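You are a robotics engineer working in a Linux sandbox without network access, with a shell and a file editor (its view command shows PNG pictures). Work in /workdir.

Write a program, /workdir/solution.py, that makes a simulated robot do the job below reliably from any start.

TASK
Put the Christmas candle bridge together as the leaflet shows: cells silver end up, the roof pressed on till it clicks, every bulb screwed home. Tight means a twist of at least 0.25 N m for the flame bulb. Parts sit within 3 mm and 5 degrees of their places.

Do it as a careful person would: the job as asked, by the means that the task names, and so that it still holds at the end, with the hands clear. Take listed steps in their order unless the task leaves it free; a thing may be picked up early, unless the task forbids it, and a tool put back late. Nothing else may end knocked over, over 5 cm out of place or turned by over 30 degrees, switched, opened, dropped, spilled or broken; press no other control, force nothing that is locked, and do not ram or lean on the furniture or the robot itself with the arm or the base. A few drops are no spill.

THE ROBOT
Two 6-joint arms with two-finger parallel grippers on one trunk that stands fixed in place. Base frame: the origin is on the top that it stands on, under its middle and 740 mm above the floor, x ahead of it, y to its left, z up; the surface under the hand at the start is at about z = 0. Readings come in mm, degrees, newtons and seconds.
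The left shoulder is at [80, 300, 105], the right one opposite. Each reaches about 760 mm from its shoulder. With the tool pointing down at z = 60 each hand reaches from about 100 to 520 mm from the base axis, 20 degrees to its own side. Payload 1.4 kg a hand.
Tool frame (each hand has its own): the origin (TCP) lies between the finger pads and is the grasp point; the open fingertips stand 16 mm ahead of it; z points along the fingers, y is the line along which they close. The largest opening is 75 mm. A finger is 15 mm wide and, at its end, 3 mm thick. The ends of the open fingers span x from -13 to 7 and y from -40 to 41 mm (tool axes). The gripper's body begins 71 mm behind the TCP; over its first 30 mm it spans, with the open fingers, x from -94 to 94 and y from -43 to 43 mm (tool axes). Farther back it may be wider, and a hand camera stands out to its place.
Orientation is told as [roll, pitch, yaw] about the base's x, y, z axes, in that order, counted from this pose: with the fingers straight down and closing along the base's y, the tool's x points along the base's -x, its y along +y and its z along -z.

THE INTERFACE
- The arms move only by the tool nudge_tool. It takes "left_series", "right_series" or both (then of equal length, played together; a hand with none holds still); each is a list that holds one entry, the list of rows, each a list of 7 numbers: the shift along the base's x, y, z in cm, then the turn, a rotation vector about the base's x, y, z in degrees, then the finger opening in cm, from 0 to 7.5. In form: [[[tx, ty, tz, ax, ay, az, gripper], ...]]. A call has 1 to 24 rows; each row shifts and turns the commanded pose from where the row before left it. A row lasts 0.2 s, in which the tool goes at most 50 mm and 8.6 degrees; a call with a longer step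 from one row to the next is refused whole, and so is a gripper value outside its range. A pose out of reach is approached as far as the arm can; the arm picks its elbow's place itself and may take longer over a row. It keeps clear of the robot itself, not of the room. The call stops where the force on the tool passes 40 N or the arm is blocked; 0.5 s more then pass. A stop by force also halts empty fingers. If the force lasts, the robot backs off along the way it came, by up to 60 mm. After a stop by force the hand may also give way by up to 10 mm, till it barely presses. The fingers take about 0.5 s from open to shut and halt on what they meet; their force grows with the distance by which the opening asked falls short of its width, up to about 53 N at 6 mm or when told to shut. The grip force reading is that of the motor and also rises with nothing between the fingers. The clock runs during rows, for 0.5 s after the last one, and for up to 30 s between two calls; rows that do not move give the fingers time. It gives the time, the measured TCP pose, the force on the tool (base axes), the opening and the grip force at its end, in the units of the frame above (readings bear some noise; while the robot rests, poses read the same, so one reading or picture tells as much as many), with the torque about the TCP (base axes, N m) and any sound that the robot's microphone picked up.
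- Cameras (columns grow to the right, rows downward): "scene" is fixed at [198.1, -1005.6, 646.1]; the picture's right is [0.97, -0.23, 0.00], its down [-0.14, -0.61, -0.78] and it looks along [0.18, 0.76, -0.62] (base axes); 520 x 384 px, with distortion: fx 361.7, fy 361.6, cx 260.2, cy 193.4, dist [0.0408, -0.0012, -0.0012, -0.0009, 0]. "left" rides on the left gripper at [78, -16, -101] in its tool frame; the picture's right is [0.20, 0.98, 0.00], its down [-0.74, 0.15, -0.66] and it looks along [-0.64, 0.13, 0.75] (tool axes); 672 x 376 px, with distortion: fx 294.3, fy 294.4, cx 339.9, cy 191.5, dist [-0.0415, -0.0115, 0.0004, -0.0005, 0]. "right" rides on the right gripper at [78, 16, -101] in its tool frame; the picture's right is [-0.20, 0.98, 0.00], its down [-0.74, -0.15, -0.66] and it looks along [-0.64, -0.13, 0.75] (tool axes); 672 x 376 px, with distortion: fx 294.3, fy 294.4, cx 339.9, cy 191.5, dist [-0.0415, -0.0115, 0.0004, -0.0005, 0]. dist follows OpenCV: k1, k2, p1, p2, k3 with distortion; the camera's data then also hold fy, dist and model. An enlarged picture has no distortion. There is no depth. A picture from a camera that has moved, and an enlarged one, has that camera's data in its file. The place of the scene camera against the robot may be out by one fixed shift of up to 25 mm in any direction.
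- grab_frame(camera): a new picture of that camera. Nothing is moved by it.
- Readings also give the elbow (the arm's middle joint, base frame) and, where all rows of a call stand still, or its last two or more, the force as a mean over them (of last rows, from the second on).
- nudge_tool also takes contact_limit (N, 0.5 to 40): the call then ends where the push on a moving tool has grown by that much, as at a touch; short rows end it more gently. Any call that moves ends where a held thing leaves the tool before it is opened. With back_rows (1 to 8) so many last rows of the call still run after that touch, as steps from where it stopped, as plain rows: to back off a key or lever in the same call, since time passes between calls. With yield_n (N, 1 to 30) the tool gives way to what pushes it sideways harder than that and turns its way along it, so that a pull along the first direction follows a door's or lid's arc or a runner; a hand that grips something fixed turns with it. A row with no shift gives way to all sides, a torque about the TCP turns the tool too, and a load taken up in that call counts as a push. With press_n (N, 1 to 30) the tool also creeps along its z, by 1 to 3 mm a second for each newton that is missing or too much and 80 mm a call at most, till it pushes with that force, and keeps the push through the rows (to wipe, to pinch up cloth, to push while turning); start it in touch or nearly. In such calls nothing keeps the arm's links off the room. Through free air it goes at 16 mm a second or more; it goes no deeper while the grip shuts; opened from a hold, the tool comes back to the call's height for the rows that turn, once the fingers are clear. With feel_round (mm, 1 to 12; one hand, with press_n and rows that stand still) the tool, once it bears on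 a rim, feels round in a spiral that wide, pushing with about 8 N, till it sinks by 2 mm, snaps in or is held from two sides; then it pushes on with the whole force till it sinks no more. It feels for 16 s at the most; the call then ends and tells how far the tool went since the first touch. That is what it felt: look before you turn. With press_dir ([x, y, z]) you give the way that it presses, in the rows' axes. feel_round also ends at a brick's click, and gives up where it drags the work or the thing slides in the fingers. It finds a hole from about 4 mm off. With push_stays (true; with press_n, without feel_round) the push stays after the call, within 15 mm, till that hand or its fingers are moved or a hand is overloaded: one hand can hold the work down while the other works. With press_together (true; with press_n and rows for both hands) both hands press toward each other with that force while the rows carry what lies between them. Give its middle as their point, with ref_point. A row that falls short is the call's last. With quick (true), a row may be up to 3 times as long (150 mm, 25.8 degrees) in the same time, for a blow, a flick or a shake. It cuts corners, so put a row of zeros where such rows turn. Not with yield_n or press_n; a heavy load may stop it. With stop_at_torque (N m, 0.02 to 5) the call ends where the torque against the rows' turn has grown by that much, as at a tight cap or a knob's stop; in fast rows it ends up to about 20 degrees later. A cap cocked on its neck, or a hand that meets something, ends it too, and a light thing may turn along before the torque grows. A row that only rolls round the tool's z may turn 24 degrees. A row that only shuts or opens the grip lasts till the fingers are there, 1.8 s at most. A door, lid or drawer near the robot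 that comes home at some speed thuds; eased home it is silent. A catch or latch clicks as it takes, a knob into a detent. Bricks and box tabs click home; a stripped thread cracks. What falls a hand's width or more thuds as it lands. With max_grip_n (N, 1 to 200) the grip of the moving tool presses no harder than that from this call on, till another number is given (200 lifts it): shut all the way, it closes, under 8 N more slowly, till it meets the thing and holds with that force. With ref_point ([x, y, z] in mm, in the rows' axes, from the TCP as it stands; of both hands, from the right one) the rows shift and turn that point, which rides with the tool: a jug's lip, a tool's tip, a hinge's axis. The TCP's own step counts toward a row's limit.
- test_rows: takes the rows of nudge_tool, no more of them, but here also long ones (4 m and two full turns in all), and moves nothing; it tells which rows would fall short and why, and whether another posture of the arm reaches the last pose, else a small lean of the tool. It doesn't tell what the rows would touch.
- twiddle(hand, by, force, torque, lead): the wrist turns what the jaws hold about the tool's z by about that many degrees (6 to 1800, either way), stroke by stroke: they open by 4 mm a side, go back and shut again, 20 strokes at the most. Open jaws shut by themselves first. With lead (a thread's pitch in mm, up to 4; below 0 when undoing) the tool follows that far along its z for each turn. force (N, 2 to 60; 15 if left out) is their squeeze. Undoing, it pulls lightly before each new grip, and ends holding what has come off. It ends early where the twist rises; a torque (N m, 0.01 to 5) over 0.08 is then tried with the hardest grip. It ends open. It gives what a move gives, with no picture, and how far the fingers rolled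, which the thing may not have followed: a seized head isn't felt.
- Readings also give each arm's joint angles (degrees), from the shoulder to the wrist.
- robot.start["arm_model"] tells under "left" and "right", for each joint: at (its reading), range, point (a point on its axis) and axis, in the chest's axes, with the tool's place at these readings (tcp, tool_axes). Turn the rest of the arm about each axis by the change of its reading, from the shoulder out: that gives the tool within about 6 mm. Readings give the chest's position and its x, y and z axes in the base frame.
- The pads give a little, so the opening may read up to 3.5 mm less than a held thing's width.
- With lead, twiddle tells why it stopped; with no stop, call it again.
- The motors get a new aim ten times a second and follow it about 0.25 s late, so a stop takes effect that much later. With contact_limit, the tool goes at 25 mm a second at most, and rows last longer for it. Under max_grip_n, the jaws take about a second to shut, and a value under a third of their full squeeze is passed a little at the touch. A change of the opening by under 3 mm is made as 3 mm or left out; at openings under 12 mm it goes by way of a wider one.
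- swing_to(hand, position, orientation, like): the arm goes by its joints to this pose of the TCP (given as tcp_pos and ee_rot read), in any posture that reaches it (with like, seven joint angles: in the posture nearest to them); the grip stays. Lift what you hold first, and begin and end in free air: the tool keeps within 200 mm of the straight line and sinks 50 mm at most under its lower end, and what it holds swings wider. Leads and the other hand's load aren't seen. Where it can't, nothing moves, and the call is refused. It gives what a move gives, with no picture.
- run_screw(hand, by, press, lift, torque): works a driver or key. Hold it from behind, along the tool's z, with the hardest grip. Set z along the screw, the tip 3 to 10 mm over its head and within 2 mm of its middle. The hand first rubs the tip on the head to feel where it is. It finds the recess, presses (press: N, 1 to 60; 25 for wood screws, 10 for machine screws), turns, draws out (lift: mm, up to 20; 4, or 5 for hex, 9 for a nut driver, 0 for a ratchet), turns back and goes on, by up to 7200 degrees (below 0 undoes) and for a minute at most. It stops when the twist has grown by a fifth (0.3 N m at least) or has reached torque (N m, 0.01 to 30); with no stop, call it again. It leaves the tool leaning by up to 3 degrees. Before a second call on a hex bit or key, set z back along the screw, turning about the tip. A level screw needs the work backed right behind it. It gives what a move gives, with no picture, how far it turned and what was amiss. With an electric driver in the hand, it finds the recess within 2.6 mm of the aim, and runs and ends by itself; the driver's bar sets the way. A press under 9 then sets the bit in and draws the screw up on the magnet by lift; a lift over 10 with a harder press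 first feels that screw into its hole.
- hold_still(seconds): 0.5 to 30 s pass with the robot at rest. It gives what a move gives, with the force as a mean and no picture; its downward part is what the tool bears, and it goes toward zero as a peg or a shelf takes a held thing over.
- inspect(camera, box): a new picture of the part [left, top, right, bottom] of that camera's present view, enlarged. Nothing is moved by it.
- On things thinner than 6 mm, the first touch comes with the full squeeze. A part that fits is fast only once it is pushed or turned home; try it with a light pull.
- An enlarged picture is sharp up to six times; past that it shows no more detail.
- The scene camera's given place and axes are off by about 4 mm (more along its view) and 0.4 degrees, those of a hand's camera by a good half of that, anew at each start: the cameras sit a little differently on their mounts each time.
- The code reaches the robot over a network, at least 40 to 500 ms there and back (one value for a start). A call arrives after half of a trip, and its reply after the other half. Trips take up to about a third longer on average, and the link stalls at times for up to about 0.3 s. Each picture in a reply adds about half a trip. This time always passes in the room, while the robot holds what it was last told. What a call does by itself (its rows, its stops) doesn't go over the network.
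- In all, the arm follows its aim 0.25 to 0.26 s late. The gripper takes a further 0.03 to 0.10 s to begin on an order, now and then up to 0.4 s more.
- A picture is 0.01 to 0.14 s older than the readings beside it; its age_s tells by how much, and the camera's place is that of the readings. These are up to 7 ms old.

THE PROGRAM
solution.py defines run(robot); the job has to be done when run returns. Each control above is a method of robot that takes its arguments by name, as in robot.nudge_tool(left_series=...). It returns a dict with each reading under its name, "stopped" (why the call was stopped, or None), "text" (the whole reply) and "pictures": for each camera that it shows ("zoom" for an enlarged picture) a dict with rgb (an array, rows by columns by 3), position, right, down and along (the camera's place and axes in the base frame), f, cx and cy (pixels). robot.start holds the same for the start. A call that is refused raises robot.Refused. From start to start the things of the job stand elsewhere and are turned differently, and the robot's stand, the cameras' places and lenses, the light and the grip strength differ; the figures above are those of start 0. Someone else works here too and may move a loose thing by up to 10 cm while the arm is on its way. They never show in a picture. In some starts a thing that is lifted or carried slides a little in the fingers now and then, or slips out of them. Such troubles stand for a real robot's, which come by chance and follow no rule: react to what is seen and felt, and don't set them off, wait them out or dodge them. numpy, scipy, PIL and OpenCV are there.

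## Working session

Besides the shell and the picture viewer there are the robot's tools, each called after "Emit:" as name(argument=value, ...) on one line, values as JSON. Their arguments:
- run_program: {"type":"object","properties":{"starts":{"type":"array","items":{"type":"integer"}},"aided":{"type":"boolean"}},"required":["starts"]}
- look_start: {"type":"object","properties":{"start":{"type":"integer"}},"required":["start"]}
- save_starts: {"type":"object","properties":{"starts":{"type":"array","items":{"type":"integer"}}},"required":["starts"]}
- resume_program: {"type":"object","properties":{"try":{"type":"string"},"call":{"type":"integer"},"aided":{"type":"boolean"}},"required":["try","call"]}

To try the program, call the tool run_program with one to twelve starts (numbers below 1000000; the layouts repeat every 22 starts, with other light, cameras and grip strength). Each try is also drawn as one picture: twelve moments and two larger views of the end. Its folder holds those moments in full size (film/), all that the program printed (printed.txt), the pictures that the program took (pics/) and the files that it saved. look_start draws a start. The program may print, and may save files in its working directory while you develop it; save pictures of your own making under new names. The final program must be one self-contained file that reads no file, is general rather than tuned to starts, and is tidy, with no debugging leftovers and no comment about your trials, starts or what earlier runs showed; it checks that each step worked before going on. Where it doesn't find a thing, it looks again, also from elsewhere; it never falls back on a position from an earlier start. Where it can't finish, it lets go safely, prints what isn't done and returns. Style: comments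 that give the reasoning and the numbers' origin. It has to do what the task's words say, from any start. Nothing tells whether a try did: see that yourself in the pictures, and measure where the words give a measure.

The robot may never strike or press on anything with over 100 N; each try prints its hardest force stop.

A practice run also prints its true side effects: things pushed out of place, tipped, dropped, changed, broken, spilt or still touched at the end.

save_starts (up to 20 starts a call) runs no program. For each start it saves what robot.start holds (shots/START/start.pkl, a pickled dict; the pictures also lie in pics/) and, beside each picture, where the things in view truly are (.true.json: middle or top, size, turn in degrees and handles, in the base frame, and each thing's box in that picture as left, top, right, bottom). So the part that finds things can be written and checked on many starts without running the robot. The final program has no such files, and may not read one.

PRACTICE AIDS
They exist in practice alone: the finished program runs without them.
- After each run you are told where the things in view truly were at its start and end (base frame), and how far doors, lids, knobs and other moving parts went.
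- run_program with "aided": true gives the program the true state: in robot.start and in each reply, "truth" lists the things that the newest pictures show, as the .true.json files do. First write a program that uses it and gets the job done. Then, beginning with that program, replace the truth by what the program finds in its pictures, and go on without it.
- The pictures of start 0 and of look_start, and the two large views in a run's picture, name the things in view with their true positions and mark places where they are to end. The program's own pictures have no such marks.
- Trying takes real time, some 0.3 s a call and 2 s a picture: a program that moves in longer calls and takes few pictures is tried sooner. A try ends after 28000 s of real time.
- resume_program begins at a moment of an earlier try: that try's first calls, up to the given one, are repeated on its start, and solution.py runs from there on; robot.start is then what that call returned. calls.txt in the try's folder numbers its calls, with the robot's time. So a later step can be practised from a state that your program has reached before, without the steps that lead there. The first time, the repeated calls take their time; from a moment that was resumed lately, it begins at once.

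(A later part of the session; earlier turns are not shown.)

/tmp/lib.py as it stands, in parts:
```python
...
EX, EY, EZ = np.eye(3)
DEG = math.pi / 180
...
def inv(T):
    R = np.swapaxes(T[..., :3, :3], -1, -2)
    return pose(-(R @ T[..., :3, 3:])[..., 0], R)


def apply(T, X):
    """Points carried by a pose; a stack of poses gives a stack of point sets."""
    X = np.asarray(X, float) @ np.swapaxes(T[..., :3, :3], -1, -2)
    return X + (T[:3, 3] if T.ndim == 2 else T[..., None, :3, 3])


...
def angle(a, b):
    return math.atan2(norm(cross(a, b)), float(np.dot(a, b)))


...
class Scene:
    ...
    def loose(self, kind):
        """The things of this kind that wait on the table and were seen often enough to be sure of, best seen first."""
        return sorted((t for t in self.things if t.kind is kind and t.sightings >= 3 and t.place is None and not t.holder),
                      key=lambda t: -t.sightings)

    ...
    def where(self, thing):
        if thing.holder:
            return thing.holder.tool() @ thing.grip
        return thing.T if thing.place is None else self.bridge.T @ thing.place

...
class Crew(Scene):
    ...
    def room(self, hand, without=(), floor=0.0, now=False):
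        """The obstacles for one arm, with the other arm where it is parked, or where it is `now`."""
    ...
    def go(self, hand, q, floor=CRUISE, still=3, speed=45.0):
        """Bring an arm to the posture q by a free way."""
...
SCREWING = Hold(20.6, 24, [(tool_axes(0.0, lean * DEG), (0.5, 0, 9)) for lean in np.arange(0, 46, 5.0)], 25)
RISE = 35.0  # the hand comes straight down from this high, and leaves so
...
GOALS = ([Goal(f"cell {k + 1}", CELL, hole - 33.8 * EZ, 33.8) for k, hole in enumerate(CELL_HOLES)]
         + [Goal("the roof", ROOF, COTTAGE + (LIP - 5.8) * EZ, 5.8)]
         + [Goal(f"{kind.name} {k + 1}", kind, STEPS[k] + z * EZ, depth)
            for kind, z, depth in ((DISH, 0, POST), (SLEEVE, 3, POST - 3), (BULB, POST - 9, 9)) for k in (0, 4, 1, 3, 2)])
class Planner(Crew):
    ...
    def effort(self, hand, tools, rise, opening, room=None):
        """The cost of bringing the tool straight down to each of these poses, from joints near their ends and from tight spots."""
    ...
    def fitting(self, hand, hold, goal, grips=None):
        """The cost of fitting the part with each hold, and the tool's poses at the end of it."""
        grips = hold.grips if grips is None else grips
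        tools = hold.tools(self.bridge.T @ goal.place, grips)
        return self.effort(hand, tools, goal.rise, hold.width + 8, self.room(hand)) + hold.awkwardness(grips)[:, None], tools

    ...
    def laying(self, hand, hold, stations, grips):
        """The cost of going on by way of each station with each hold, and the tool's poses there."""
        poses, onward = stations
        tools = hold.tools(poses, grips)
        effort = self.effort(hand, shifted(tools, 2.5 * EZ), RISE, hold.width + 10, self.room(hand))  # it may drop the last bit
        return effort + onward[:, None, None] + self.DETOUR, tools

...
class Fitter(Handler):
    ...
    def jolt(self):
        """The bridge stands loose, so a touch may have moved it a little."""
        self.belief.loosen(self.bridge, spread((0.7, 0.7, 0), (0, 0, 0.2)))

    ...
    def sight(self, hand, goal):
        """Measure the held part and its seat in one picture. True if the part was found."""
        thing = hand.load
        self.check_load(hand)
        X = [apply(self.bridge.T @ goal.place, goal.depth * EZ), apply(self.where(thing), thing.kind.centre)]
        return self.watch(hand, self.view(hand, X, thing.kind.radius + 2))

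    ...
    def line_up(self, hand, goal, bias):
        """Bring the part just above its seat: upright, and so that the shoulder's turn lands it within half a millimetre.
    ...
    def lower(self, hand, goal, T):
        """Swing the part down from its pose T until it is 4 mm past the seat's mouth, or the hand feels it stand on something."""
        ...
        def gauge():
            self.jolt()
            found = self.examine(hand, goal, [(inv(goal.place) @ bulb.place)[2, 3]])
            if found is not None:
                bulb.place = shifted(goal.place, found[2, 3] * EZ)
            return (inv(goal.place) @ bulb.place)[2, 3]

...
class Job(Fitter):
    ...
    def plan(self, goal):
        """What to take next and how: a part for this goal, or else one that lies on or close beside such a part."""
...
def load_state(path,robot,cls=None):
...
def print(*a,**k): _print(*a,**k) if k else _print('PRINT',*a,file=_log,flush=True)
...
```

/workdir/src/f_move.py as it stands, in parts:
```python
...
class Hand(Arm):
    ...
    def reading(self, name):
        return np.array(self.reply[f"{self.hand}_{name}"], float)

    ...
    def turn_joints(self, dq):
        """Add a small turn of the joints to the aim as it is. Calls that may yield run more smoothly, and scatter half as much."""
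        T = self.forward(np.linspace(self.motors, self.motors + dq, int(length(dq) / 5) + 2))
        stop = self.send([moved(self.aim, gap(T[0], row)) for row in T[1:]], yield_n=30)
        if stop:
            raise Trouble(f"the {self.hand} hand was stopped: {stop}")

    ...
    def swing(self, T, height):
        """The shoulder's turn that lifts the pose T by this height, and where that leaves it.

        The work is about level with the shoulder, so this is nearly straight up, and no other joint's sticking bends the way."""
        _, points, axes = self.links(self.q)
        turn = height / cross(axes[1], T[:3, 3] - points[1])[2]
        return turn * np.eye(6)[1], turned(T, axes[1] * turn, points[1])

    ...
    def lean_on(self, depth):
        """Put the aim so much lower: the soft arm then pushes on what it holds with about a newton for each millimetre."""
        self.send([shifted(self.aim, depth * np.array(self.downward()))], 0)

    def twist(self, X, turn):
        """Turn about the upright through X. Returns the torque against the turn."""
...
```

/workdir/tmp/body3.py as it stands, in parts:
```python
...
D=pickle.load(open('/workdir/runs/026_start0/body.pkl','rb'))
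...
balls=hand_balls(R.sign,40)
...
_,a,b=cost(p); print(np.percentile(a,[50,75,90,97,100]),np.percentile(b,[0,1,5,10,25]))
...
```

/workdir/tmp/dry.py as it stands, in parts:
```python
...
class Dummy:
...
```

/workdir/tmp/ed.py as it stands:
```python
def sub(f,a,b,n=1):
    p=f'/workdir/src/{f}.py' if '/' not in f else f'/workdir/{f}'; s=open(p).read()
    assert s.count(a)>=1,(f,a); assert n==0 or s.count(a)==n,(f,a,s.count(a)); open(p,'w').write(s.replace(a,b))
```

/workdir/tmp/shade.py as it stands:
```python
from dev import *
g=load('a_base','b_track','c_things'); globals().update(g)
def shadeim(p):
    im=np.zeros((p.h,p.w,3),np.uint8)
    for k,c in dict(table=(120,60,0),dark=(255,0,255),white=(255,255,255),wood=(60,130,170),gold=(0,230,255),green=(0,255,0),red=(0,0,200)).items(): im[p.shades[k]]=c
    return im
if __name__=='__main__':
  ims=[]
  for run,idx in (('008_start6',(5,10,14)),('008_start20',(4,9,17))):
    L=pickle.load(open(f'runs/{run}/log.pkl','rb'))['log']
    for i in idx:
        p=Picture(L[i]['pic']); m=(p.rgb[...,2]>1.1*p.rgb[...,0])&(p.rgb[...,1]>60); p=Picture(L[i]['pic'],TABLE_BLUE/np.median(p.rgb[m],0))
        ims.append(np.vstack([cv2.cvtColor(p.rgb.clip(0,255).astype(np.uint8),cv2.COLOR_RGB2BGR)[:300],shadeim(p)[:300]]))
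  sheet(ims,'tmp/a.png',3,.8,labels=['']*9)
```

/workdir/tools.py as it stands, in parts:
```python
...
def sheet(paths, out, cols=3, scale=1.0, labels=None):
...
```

```bash
cd /workdir && cat > /tmp/e4.py <<'EOF'
import sys; sys.path.insert(0,'/workdir/tmp')
from ed import sub
sub('k_fit','''        """Swing the part down from its pose T until it is 4 mm past the seat's mouth, or the hand feels it stand on something."""
        free = hand.reading("ft_force")[2]
        for drop in (T[2, 3] - apply(self.bridge.T @ goal.place, goal.depth * EZ)[2] + 2.5, 2.5, 2.5):
            hand.turn_joints(hand.swing(T, -drop)[0])
''','''        """Swing the part down from its pose T until it is 4 mm past the seat's mouth, or the hand feels it stand on something.

        Returns how far down it was told to go."""
        free, told = hand.reading("ft_force")[2], 0.0
        for drop in (T[2, 3] - apply(self.bridge.T @ goal.place, goal.depth * EZ)[2] + 2.5, 2.5, 2.5):
            hand.turn_joints(hand.swing(T, -drop)[0])
            told += drop
''')
sub('k_fit','''                break
        self.jolt()
        self.sight(hand, goal)

    def push(''','''                break
        self.jolt()
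        self.sight(hand, goal)
        return told

    def push(''')
sub('k_fit','''            self.lower(hand, goal, self.line_up(hand, goal, away''','''            told = self.lower(hand, goal, self.line_up(hand, goal, away''')
sub('k_fit','''hand.swing(self.where(thing), 3 + 1.5 * self.HOVER)[0])''','''hand.swing(self.where(thing), told + 2)[0])  # friction takes 2 mm at the turn''')
sub('k_fit','TIGHT = 0.33','TIGHT = 0.4')
sub('k_fit','''force, running, turned_by, stalled = SCREWING.force, [0.05], 0.0, False''','''force, running, turned_by = SCREWING.force, [0.05], 0.0''')
sub('k_fit','''            # Near home the stroke is made in parts, and the hand holds the loose bridge down against the twist.
            parts, depth = (1, 6 if stalled else 2) if height > 1.9 else (math.ceil(stroke / (50 * DEG)), 7)
''','''            parts = 1 if height > 1.5 else math.ceil(stroke / (50 * DEG))  # near home it is felt more often
''')
sub('k_fit','hand.lean_on(depth)','hand.lean_on(6)  # this makes the thread take, and holds the loose bridge down against the twist')
sub('k_fit','hand.lean_on(-depth)','hand.lean_on(-6)')
sub('k_fit','''            before, height = height, gauge()
            stalled = height > before - 0.2
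''','''            height = gauge()
''')
sub('k_fit','about 0.013 N m','about 0.017 N m')
sub('i_plan','(0, 46, 5.0)], 25)','(0, 46, 5.0)], 34)')
EOF
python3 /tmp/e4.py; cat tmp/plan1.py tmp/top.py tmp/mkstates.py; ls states
```

```text
from rs import *
def lean_of(G): return round(math.degrees(math.atan2(-G[2,0],-G[2,2])))
for s in sys.argv[1:]:
    c=load_state(f'states/s{s}.pkl',Dummy(0),Planner); t0=time.time(); out=[]
    for goal in GOALS:
        for leg in range(4):
            things=c.loose(goal.kind)
            if not things: out.append(goal.name+' none'); break
            free=[t for t in things if not c.blockers(t)]
            if not free:
                b=c.blockers(things[0])[0]; out.append(f'(blocked by {b.kind.name})'); b.T=c.free_poses(b.kind,[b],1)[0]; continue
            best,st=c.choose(free,goal)
            if not np.isfinite(best[0]): out.append(f'{goal.name} FAIL {[t.T[:3,3].round().tolist() for t in free]}'); break
            cost,hand,t,hold,P,G=best; G=inv(P)@G
            f,_=c.fitting(hand,hold,goal,G[None]); via=np.inf
            if st is not None:
                l,tools=c.laying(hand,hold,st,[t],G[None]); via=l.min(initial=np.inf)
            sk=round(angle(P[:3,2]*np.sign(P[2,2]),EZ)/DEG); e='E'*(hold.liked is None)
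            if f.min()<=via:
                (cost>2.5) and out.append(f'{goal.name[0]+goal.name[-1]} {hand.hand[0]}{lean_of(G)} {cost:.1f}'+f' sk{sk}'*(sk>0)); t.place=goal.place; break
            k=np.unravel_index(l.argmin(),l.shape); t.T=st[0][k[0]]; out.append(f'[{e}{hand.hand[0]}{lean_of(G)} {cost:.1f}'+f' sk{sk}'*(sk>0)+']')
    print(s,f'{time.time()-t0:.0f}s',' | '.join(out),flush=True)
from rs import *
def top(c,centre,half,px=300,label=''):
    im=np.full((px,px,3),235,np.uint8); k=px/2/half
    f=lambda X:np.c_[px/2-(X[:,1]-centre[1])*k,px/2-(X[:,0]-centre[0])*k]
    col={'red':(60,60,200),'white':(255,255,255),'dark':(60,60,60),'wood':(120,170,210),'yellow':(0,200,255),'green':(60,160,60)}
    L=[(apply(c.where(t),s.corners),s) for t in c.things+[c.leaflet] for s in t.kind.pieces if isinstance(s,Solid)]
    for X,s in sorted(L,key=lambda a:a[0][:,2].max()*(a[0][:,2].max()<200)):
        h=cv2.convexHull(np.round(f(X)*8).astype(np.int32)); cv2.fillConvexPoly(im,h,col.get(s.colour,(170,170,170)),cv2.LINE_AA,3); cv2.polylines(im,[h],True,(0,0,0),1,cv2.LINE_AA,3)
    for h in c.hands: cv2.line(im,tuple(f(h.foot[None])[0].astype(int).tolist()),tuple(f((np.r_[centre,0]+unit(h.foot*(1,1,0)-np.r_[centre,0])*half*.6)[None])[0].astype(int).tolist()),(255,0,0),1)
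    cv2.putText(im,label,(3,14),0,.5,(0,0,0)); return im
if __name__=='__main__':
    ims=[]
    for s,X in [(5,(380,-680)),(1,(430,-660)),(4,(342,-535)),(4,(341,-708)),(9,(480,-630)),(20,(690,-400)),(20,(699,-594)),(0,(351,-591)),(11,(402,-590)),(2,(343,-387))]:
        c=load_state(f'states/s{s}.pkl',Dummy(0),Planner); ims.append(top(c,X,110))
    sheet(ims,'tmp/a.png',5,1,labels='5 1 4 4 9 20 20 0 11 2'.split())
from rs import *
for r in sys.argv[1:]:
    c,D=replay(r)
    for h in c.hands: c.find_parking(h)
    dump_state(c,f'states/s{r.split("start")[1]}.pkl'); print(r,{k.name:len(c.loose(k)) for k in PARTS})
s0.pkl
s1.pkl
s10.pkl
s11.pkl
s12.pkl
s2.pkl
s20.pkl
s3.pkl
s4.pkl
s5.pkl
s7.pkl
s8.pkl
s9.pkl
```

```bash
cd /workdir && cat > tmp/plan1.py <<'EOF'
from rs import *
def lean_of(G): return round(math.degrees(math.atan2(-G[2,0],-G[2,2])))
for s in sys.argv[1:]:
    c=load_state(f'states/s{s}.pkl' if s.isdigit() else s,Dummy(0),Job); c.parts={}; c.dead_ends=0; t0=time.time(); out=[]
    for goal in GOALS:
        for leg in range(8):
            if not c.loose(goal.kind): out.append(goal.name+' none'); break
            try: (hand,t,hold,P,G),st=c.plan(goal)
            except Trouble: out.append(f'{goal.name} FAIL {[t.T[:3,3].round().tolist() for t in c.loose(goal.kind)]}'); break
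            cost=c.effort(hand,(t.T@G)[None],RISE,hold.width+12,c.room(hand,[t]))[0]; G=inv(P)@G; t.holder=hand; t.grip=inv(G)
            f=c.fitting(hand,hold,goal,G[None])[0].min() if t.kind is goal.kind else np.inf; via=np.inf
            if st is not None:
                l,tools=c.laying(hand,hold,st,G[None]); via=l.min(initial=np.inf)
            t.holder=None; sk=round(angle(P[:3,2]*np.sign(P[2,2]),EZ)/DEG); e='E'*(hold.liked is None)+t.kind.name*(t.kind is not goal.kind)
            if f<=via:
                (cost+f>3) and out.append(f'{goal.name[0]+goal.name[-1]} {hand.hand[0]}{lean_of(G)} {cost:.0f}+{f:.0f}'+f' sk{sk}'*(sk>0)); t.place=goal.place; break
            k=np.unravel_index(l.argmin(),l.shape); t.T=st[0][k[0]]; out.append(f'[{e}{hand.hand[0]}{lean_of(G)} {cost:.0f}'+f' sk{sk}'*(sk>0)+']')
    print(s,f'{time.time()-t0:.0f}s',' | '.join(out),flush=True)
EOF
(./py tmp/plan1.py 0 1 2 3 4 5 > /tmp/p1.txt 2>&1 &) ; ./py tmp/plan1.py 20 7 8 9 10 11 12 > /tmp/p2.txt 2>&1; sleep 5; cat /tmp/p1.txt /tmp/p2.txt
```

```text
0 10s cell 2 none | the roof FAIL [[475.0, -583.0, -0.0]] | [r-95 0] | [Er141 0]
1 15s [sleevel0 0] | [r-55 2] | [r125 0] | [r-45 0] | [Er115 0] | bulb 3 FAIL [[440.0, -679.0, 10.0]]
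2 10s [sleevel-55 0] | [r-110 1] | b4 r80 3+1 | [Er164 2]
3 6s cell 2 none | [r-80 0] | [r110 3]
4 16s [l-15 0] | [sleevel-60 0] | [r-95 0] | [r125 0] | [Er-93 0] | [Er81 0]
5 11s [r-90 0] | [r115 0] | [r-50 0 sk12] | [Er141 0]
20 12s tf r45 0+4 | [l-20 1] | sleeve 3 FAIL [[102.0, -187.0, -0.0]] | [r-75 0] | bulb 2 FAIL [[745.0, -410.0, 10.0], [722.0, -587.0, 10.0], [652.0, -379.0, 10.0]] | bulb 4 FAIL [[745.0, -410.0, 10.0], [722.0, -587.0, 10.0], [652.0, -379.0, 10.0]] | bulb 3 FAIL [[745.0, -410.0, 10.0], [722.0, -587.0, 10.0], [652.0, -379.0, 10.0]]
7 7s cell 2 none | [r110 0] | [r-40 0] | [r-55 2 sk12]
8 7s cell 2 none | the roof none | [l-55 0] | b5 r90 1+3 | b2 r95 0+3 | b4 r95 1+3 | [r-75 0]
9 16s [l5 0] | [l-55 0] | [r-100 0] | [r-95 0] | [r105 0] | [r125 0] | [r-105 0]
10 11s [sleever-115 0] | [l-90 0] | b4 r95 0+3 | [r-80 0]
11 14s d4 r50 0+3 | [sleevel-50 0] | b1 r85 3+2 | [r-65 0] | [r-70 0] | [r-40 1] | [Er-90 1]
12 14s dish 3 FAIL [[84.0, 172.0, -0.0]] | [l-55 0] | [r-85 0] | [r-75 0] | [r-80 0] | [r-95 0]
```

```bash
cd /workdir && cat tmp/body.py tmp/body2.py tmp/body3.py; ls runs/026_start0
```

```text
def run(robot):
    c=Crew(robot); c.rise(); L,R=c.hands
    L.follow(np.radians([[-75,0,80,80,90,0]])); R.follow(np.radians([[0,0,80,80,90,0]]))
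    c.site=on_table(400,0); out=[]; rng=np.random.default_rng(1)
    fixed=[rod(58, (-12, 0, 0), (-12, 0, 115)), rod(30, (22, 0, 60), (-175, 0, 600))]
    for a in c.hands:
        foot=a.base[:3,3]*(1,1,0); fixed+=[rod(50, foot, foot + 140 * EZ), slab(foot - (40, 106, 0), foot + (40, 106, 22))]
    room=Room(R,fixed+L.prisms(L.q),-500); balls=R.balls(75)
    q0=R.inverse(R.aim)
    while len(out)<700:
        T=pose(rng.uniform((-120,-480,10),(260,300,150)),tool_axes(rng.uniform(-3.14,3.14),rng.uniform(-45,75)*DEG))
        q=R.inverse(T,True)
        if not R.leeway(q)>3*DEG: continue
        up=R.inverse(shifted(T,rng.uniform(60,250)*EZ+rng.normal(size=3)*(60,60,0)),True)
        mid=up if R.leeway(up)>3*DEG and rng.random()<.7 else (q0+q)/2
        A=np.linspace(q0,mid,9)[1:]; B=np.linspace(mid,q,80)
        cl=lambda Q:np.delete(room.clearances(Q,balls),-2,1).min(1)
        if cl(A).min()<25: continue
        k=cl(B)
        if k.min()>12: continue
        i=np.argmax(k<28); j=np.argmax(k<-25) if (k<-25).any() else 79
        Q=np.vstack([A,B[np.linspace(max(i-6,0),j,16).round().astype(int)]])
        P=[R.aim]+list(R.forward(Q)); rows=[[*(gap(a,b)[:3]/10),*np.degrees(gap(a,b)[3:]),4.0] for a,b in zip(P,P[1:])]
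        try: r=robot.test_rows(right_series=[rows])
        except robot.Refused as e: continue
        out.append((Q,r['text']))
    pickle.dump(dict(out=out,L=L.q,start={k:v for k,v in robot.start.items()}),open('body.pkl','wb')); print(out[0][1][:600])
from dev import *
import collections
g=load(*ALL); globals().update({k:v for k,v in g.items() if k[0]!='_'})
D=pickle.load(open('/workdir/runs/026_start0/body.pkl','rb'))
R=Arm(D['start'],'right'); L=Arm(D['start'],'left')
print(collections.Counter(w for Q,t in D['out'] for w in re.findall(r'row \d+: ([^;]*);',t)))
for Q,t in D['out'][1:4]: print(t[:250])
bad=[];ok=[]
for Q,t in D['out']:
    m=re.search(r'row (\d+): ([^;]*); short by ([\d.]+)',t)
    k=int(m[1])-1 if m else 24
    ok+=list(Q[8:k])
    if m and 'body' in m[2] and k>=8: bad.append((Q[k],Q[k-1],float(m[3])))
ok=np.array(ok); B=np.array([b[0] for b in bad]); print(len(ok),len(B),np.percentile([b[2] for b in bad],[10,50,90]))
fixed=[rod(58, (-12, 0, 0), (-12, 0, 115)), rod(30, (22, 0, 60), (-175, 0, 600))]
for a in (L,R):
    foot=a.base[:3,3]*(1,1,0); fixed+=[rod(50, foot, foot + 140 * EZ), slab(foot - (40, 106, 0), foot + (40, 106, 22))]
names='trunk mast Lfoot Lslab Rfoot Rslab own'.split()
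room=Room(R,fixed,-500); balls=hand_balls(R.sign,75)
Cb,Co=room.clearances(B,balls)[:,:7],room.clearances(ok,balls)[:,:7]
for k,n in enumerate(names):
    s=Cb.argmin(1)==k
    print(n,s.sum(),'bad',np.percentile(Cb[s,k],[5,25,50,75,95,100]).round() if s.any() else '', 'ok min',np.percentile(Co[:,k],[0,.2,1]).round())
pickle.dump((B,ok,bad),open('/tmp/body.pkl','wb'))
print(R.foot)
from dev import *
g=load(*ALL); globals().update({k:v for k,v in g.items() if k[0]!='_'})
D=pickle.load(open('/workdir/runs/026_start0/body.pkl','rb'))
R=Arm(D['start'],'right'); B,ok,bad=pickle.load(open('/tmp/body.pkl','rb'))
from scipy.optimize import minimize
balls=hand_balls(R.sign,40)
ok=ok[::1]
def pts(Q):
    eye,p,a=R.links(Q); X=apply(eye@R.tcp,balls[:,:3]); r=balls[:,3]+np.clip((-balls[:,2]-20)/15,0,5); l,t=arm_balls(p,a)
    return np.concatenate([X,l],1),np.r_[r,t],l,t
Xb,r,lb,t=pts(B); Xo,_,lo,_=pts(ok)
nb=len(balls)
# free space: top views of where ok balls went, at a few heights
im=[]
for z in (10,30,60,100,140,200):
    m=np.zeros((900,500),np.uint8)
    Y=Xo[:,:nb].reshape(-1,3); rr=np.tile(r[:nb],len(Xo)); s=np.abs(Y[:,2]-z)<rr
    for (x,y,zz),q in zip(Y[s][::2],rr[s][::2]): cv2.circle(m,(int(x+200),int(450-y)),int(math.sqrt(q*q-(zz-z)**2)),255,-1)
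    m=cv2.cvtColor(m,cv2.COLOR_GRAY2BGR)
    for fy in (-300,300): cv2.circle(m,(260,450-fy),50,(0,0,255),1); cv2.rectangle(m,(220,450-fy-106),(300,450-fy+106),(0,255,0),1)
    cv2.circle(m,(188,450),58,(0,0,255),1); cv2.putText(m,str(z),(10,30),0,1,(0,255,255),2)
    im.append(m)
cv2.imwrite('/tmp/sheet.png',cv2.resize(np.hstack(im),None,fx=.55,fy=.55,interpolation=cv2.INTER_AREA))
def dist(X,pr): return Room(R,pr).distances(X,r,60)
own=lambda X,l:(np.linalg.norm(X[:,:nb:2,None]-l[:,None,:4],axis=-1)-r[:nb:2,None]-t[:4]).min((1,2))
ob,oo=own(Xb,lb),own(Xo,lo)
def model(p):
    out=[rod(p[0],(p[1],0,0),(p[1],0,p[2])),rod(p[3],(22,0,60),(-175,0,600))]
    for y in (-300,300):
        f=np.array([p[4],y,0]); out+=[rod(p[5],f,f+p[6]*EZ),slab((p[7]-p[8],y-p[9],0),(p[7]+p[8],y+p[9],p[10]))]
    return out
near=np.minimum(dist(Xo,model([58,-12,115,30,60,50,140,60,40,106,22])).min(1),oo)<40; Xo,oo=Xo[near][::2],oo[near][::2]; print(len(Xo))
def cost(p):
    a=np.minimum(dist(Xb,model(p)).min(1),ob-p[11]); b=np.minimum(dist(Xo,model(p)).min(1),oo-p[11])
    return np.clip(a,0,25).sum()*3+np.clip(-b,0,25).sum(),a,b
p=np.array([50,-12,115,15,60,60,140,60,50,116,32,15.]); c=cost(p)[0]
for st in (12,6,6,3):
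    for k in range(len(p)):
        for s in (st,-st):
            while True:
                q=p.copy(); q[k]+=s; d=cost(q)[0]
                if d<c-1e-6: p,c=q,d
                else: break
    print(p,c)
_,a,b=cost(p); print(np.percentile(a,[50,75,90,97,100]),np.percentile(b,[0,1,5,10,25]))
for k in np.argsort(-a)[:12]: print(a[k].round(),np.degrees(B[k]).round(),R.forward(B[k])[:3,3].round(),dist(Xb[k:k+1],model(p))[0].round(),ob[k].round())
body.pkl
calls.txt
film
film.png
pics
printed.txt
solution.py
```

```bash
cd /workdir && cat > tmp/body4.py <<'EOF'
exec(open('/workdir/tmp/body3.py').read().split("# free space")[0])
im=[]
for z in (5,20,35,50,70,100,130,160):
    m=np.zeros((760,560),np.uint8)
    Y=Xo[:,:nb].reshape(-1,3); rr=np.tile(balls[:,3],len(Xo)); s=np.abs(Y[:,2]-z)<rr
    Y=Y.copy(); Y[:,1]=np.abs(Y[:,1]+300*(Y[:,1]<0)-300*(Y[:,1]>0))*np.where(np.abs(Y[:,1])<300,1,-1)
    for (x,y,zz),q in zip(Y[s],rr[s]): cv2.circle(m,(int(2*(x+80)),int(380-2*y)),int(2*math.sqrt(q*q-(zz-z)**2)),255,-1)
    m=cv2.cvtColor(m,cv2.COLOR_GRAY2BGR)
    cv2.circle(m,(280,380),100,(0,0,255),1); cv2.rectangle(m,(200,380-212),(360,380+212),(0,255,0),1); cv2.rectangle(m,(176,380-256),(384,380+256),(0,200,255),1); cv2.circle(m,(280,380),144,(0,200,255),1); cv2.putText(m,str(z),(10,30),0,1,(0,155,255),2)
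    im.append(m)
cv2.imwrite('/tmp/sheet.png',cv2.resize(np.vstack([np.hstack(im[:4]),np.hstack(im[4:])]),None,fx=.6,fy=.6,interpolation=cv2.INTER_AREA))
D2=[(np.degrees(b[0]).round(),b[2]) for b in bad]; print(len(bad)); print(D['out'][3][1][:500])
EOF
./py tmp/body4.py
```

```text
506
right hand would fall short: row 22, 23, 24 (row 22: the arm would meet the other arm; short by 9.0 mm and 1.0 degrees; no clear posture reaches the last pose from here; it does with the tool turned by [-2.0, 10.0, 11.0] degrees about the base axes)
```

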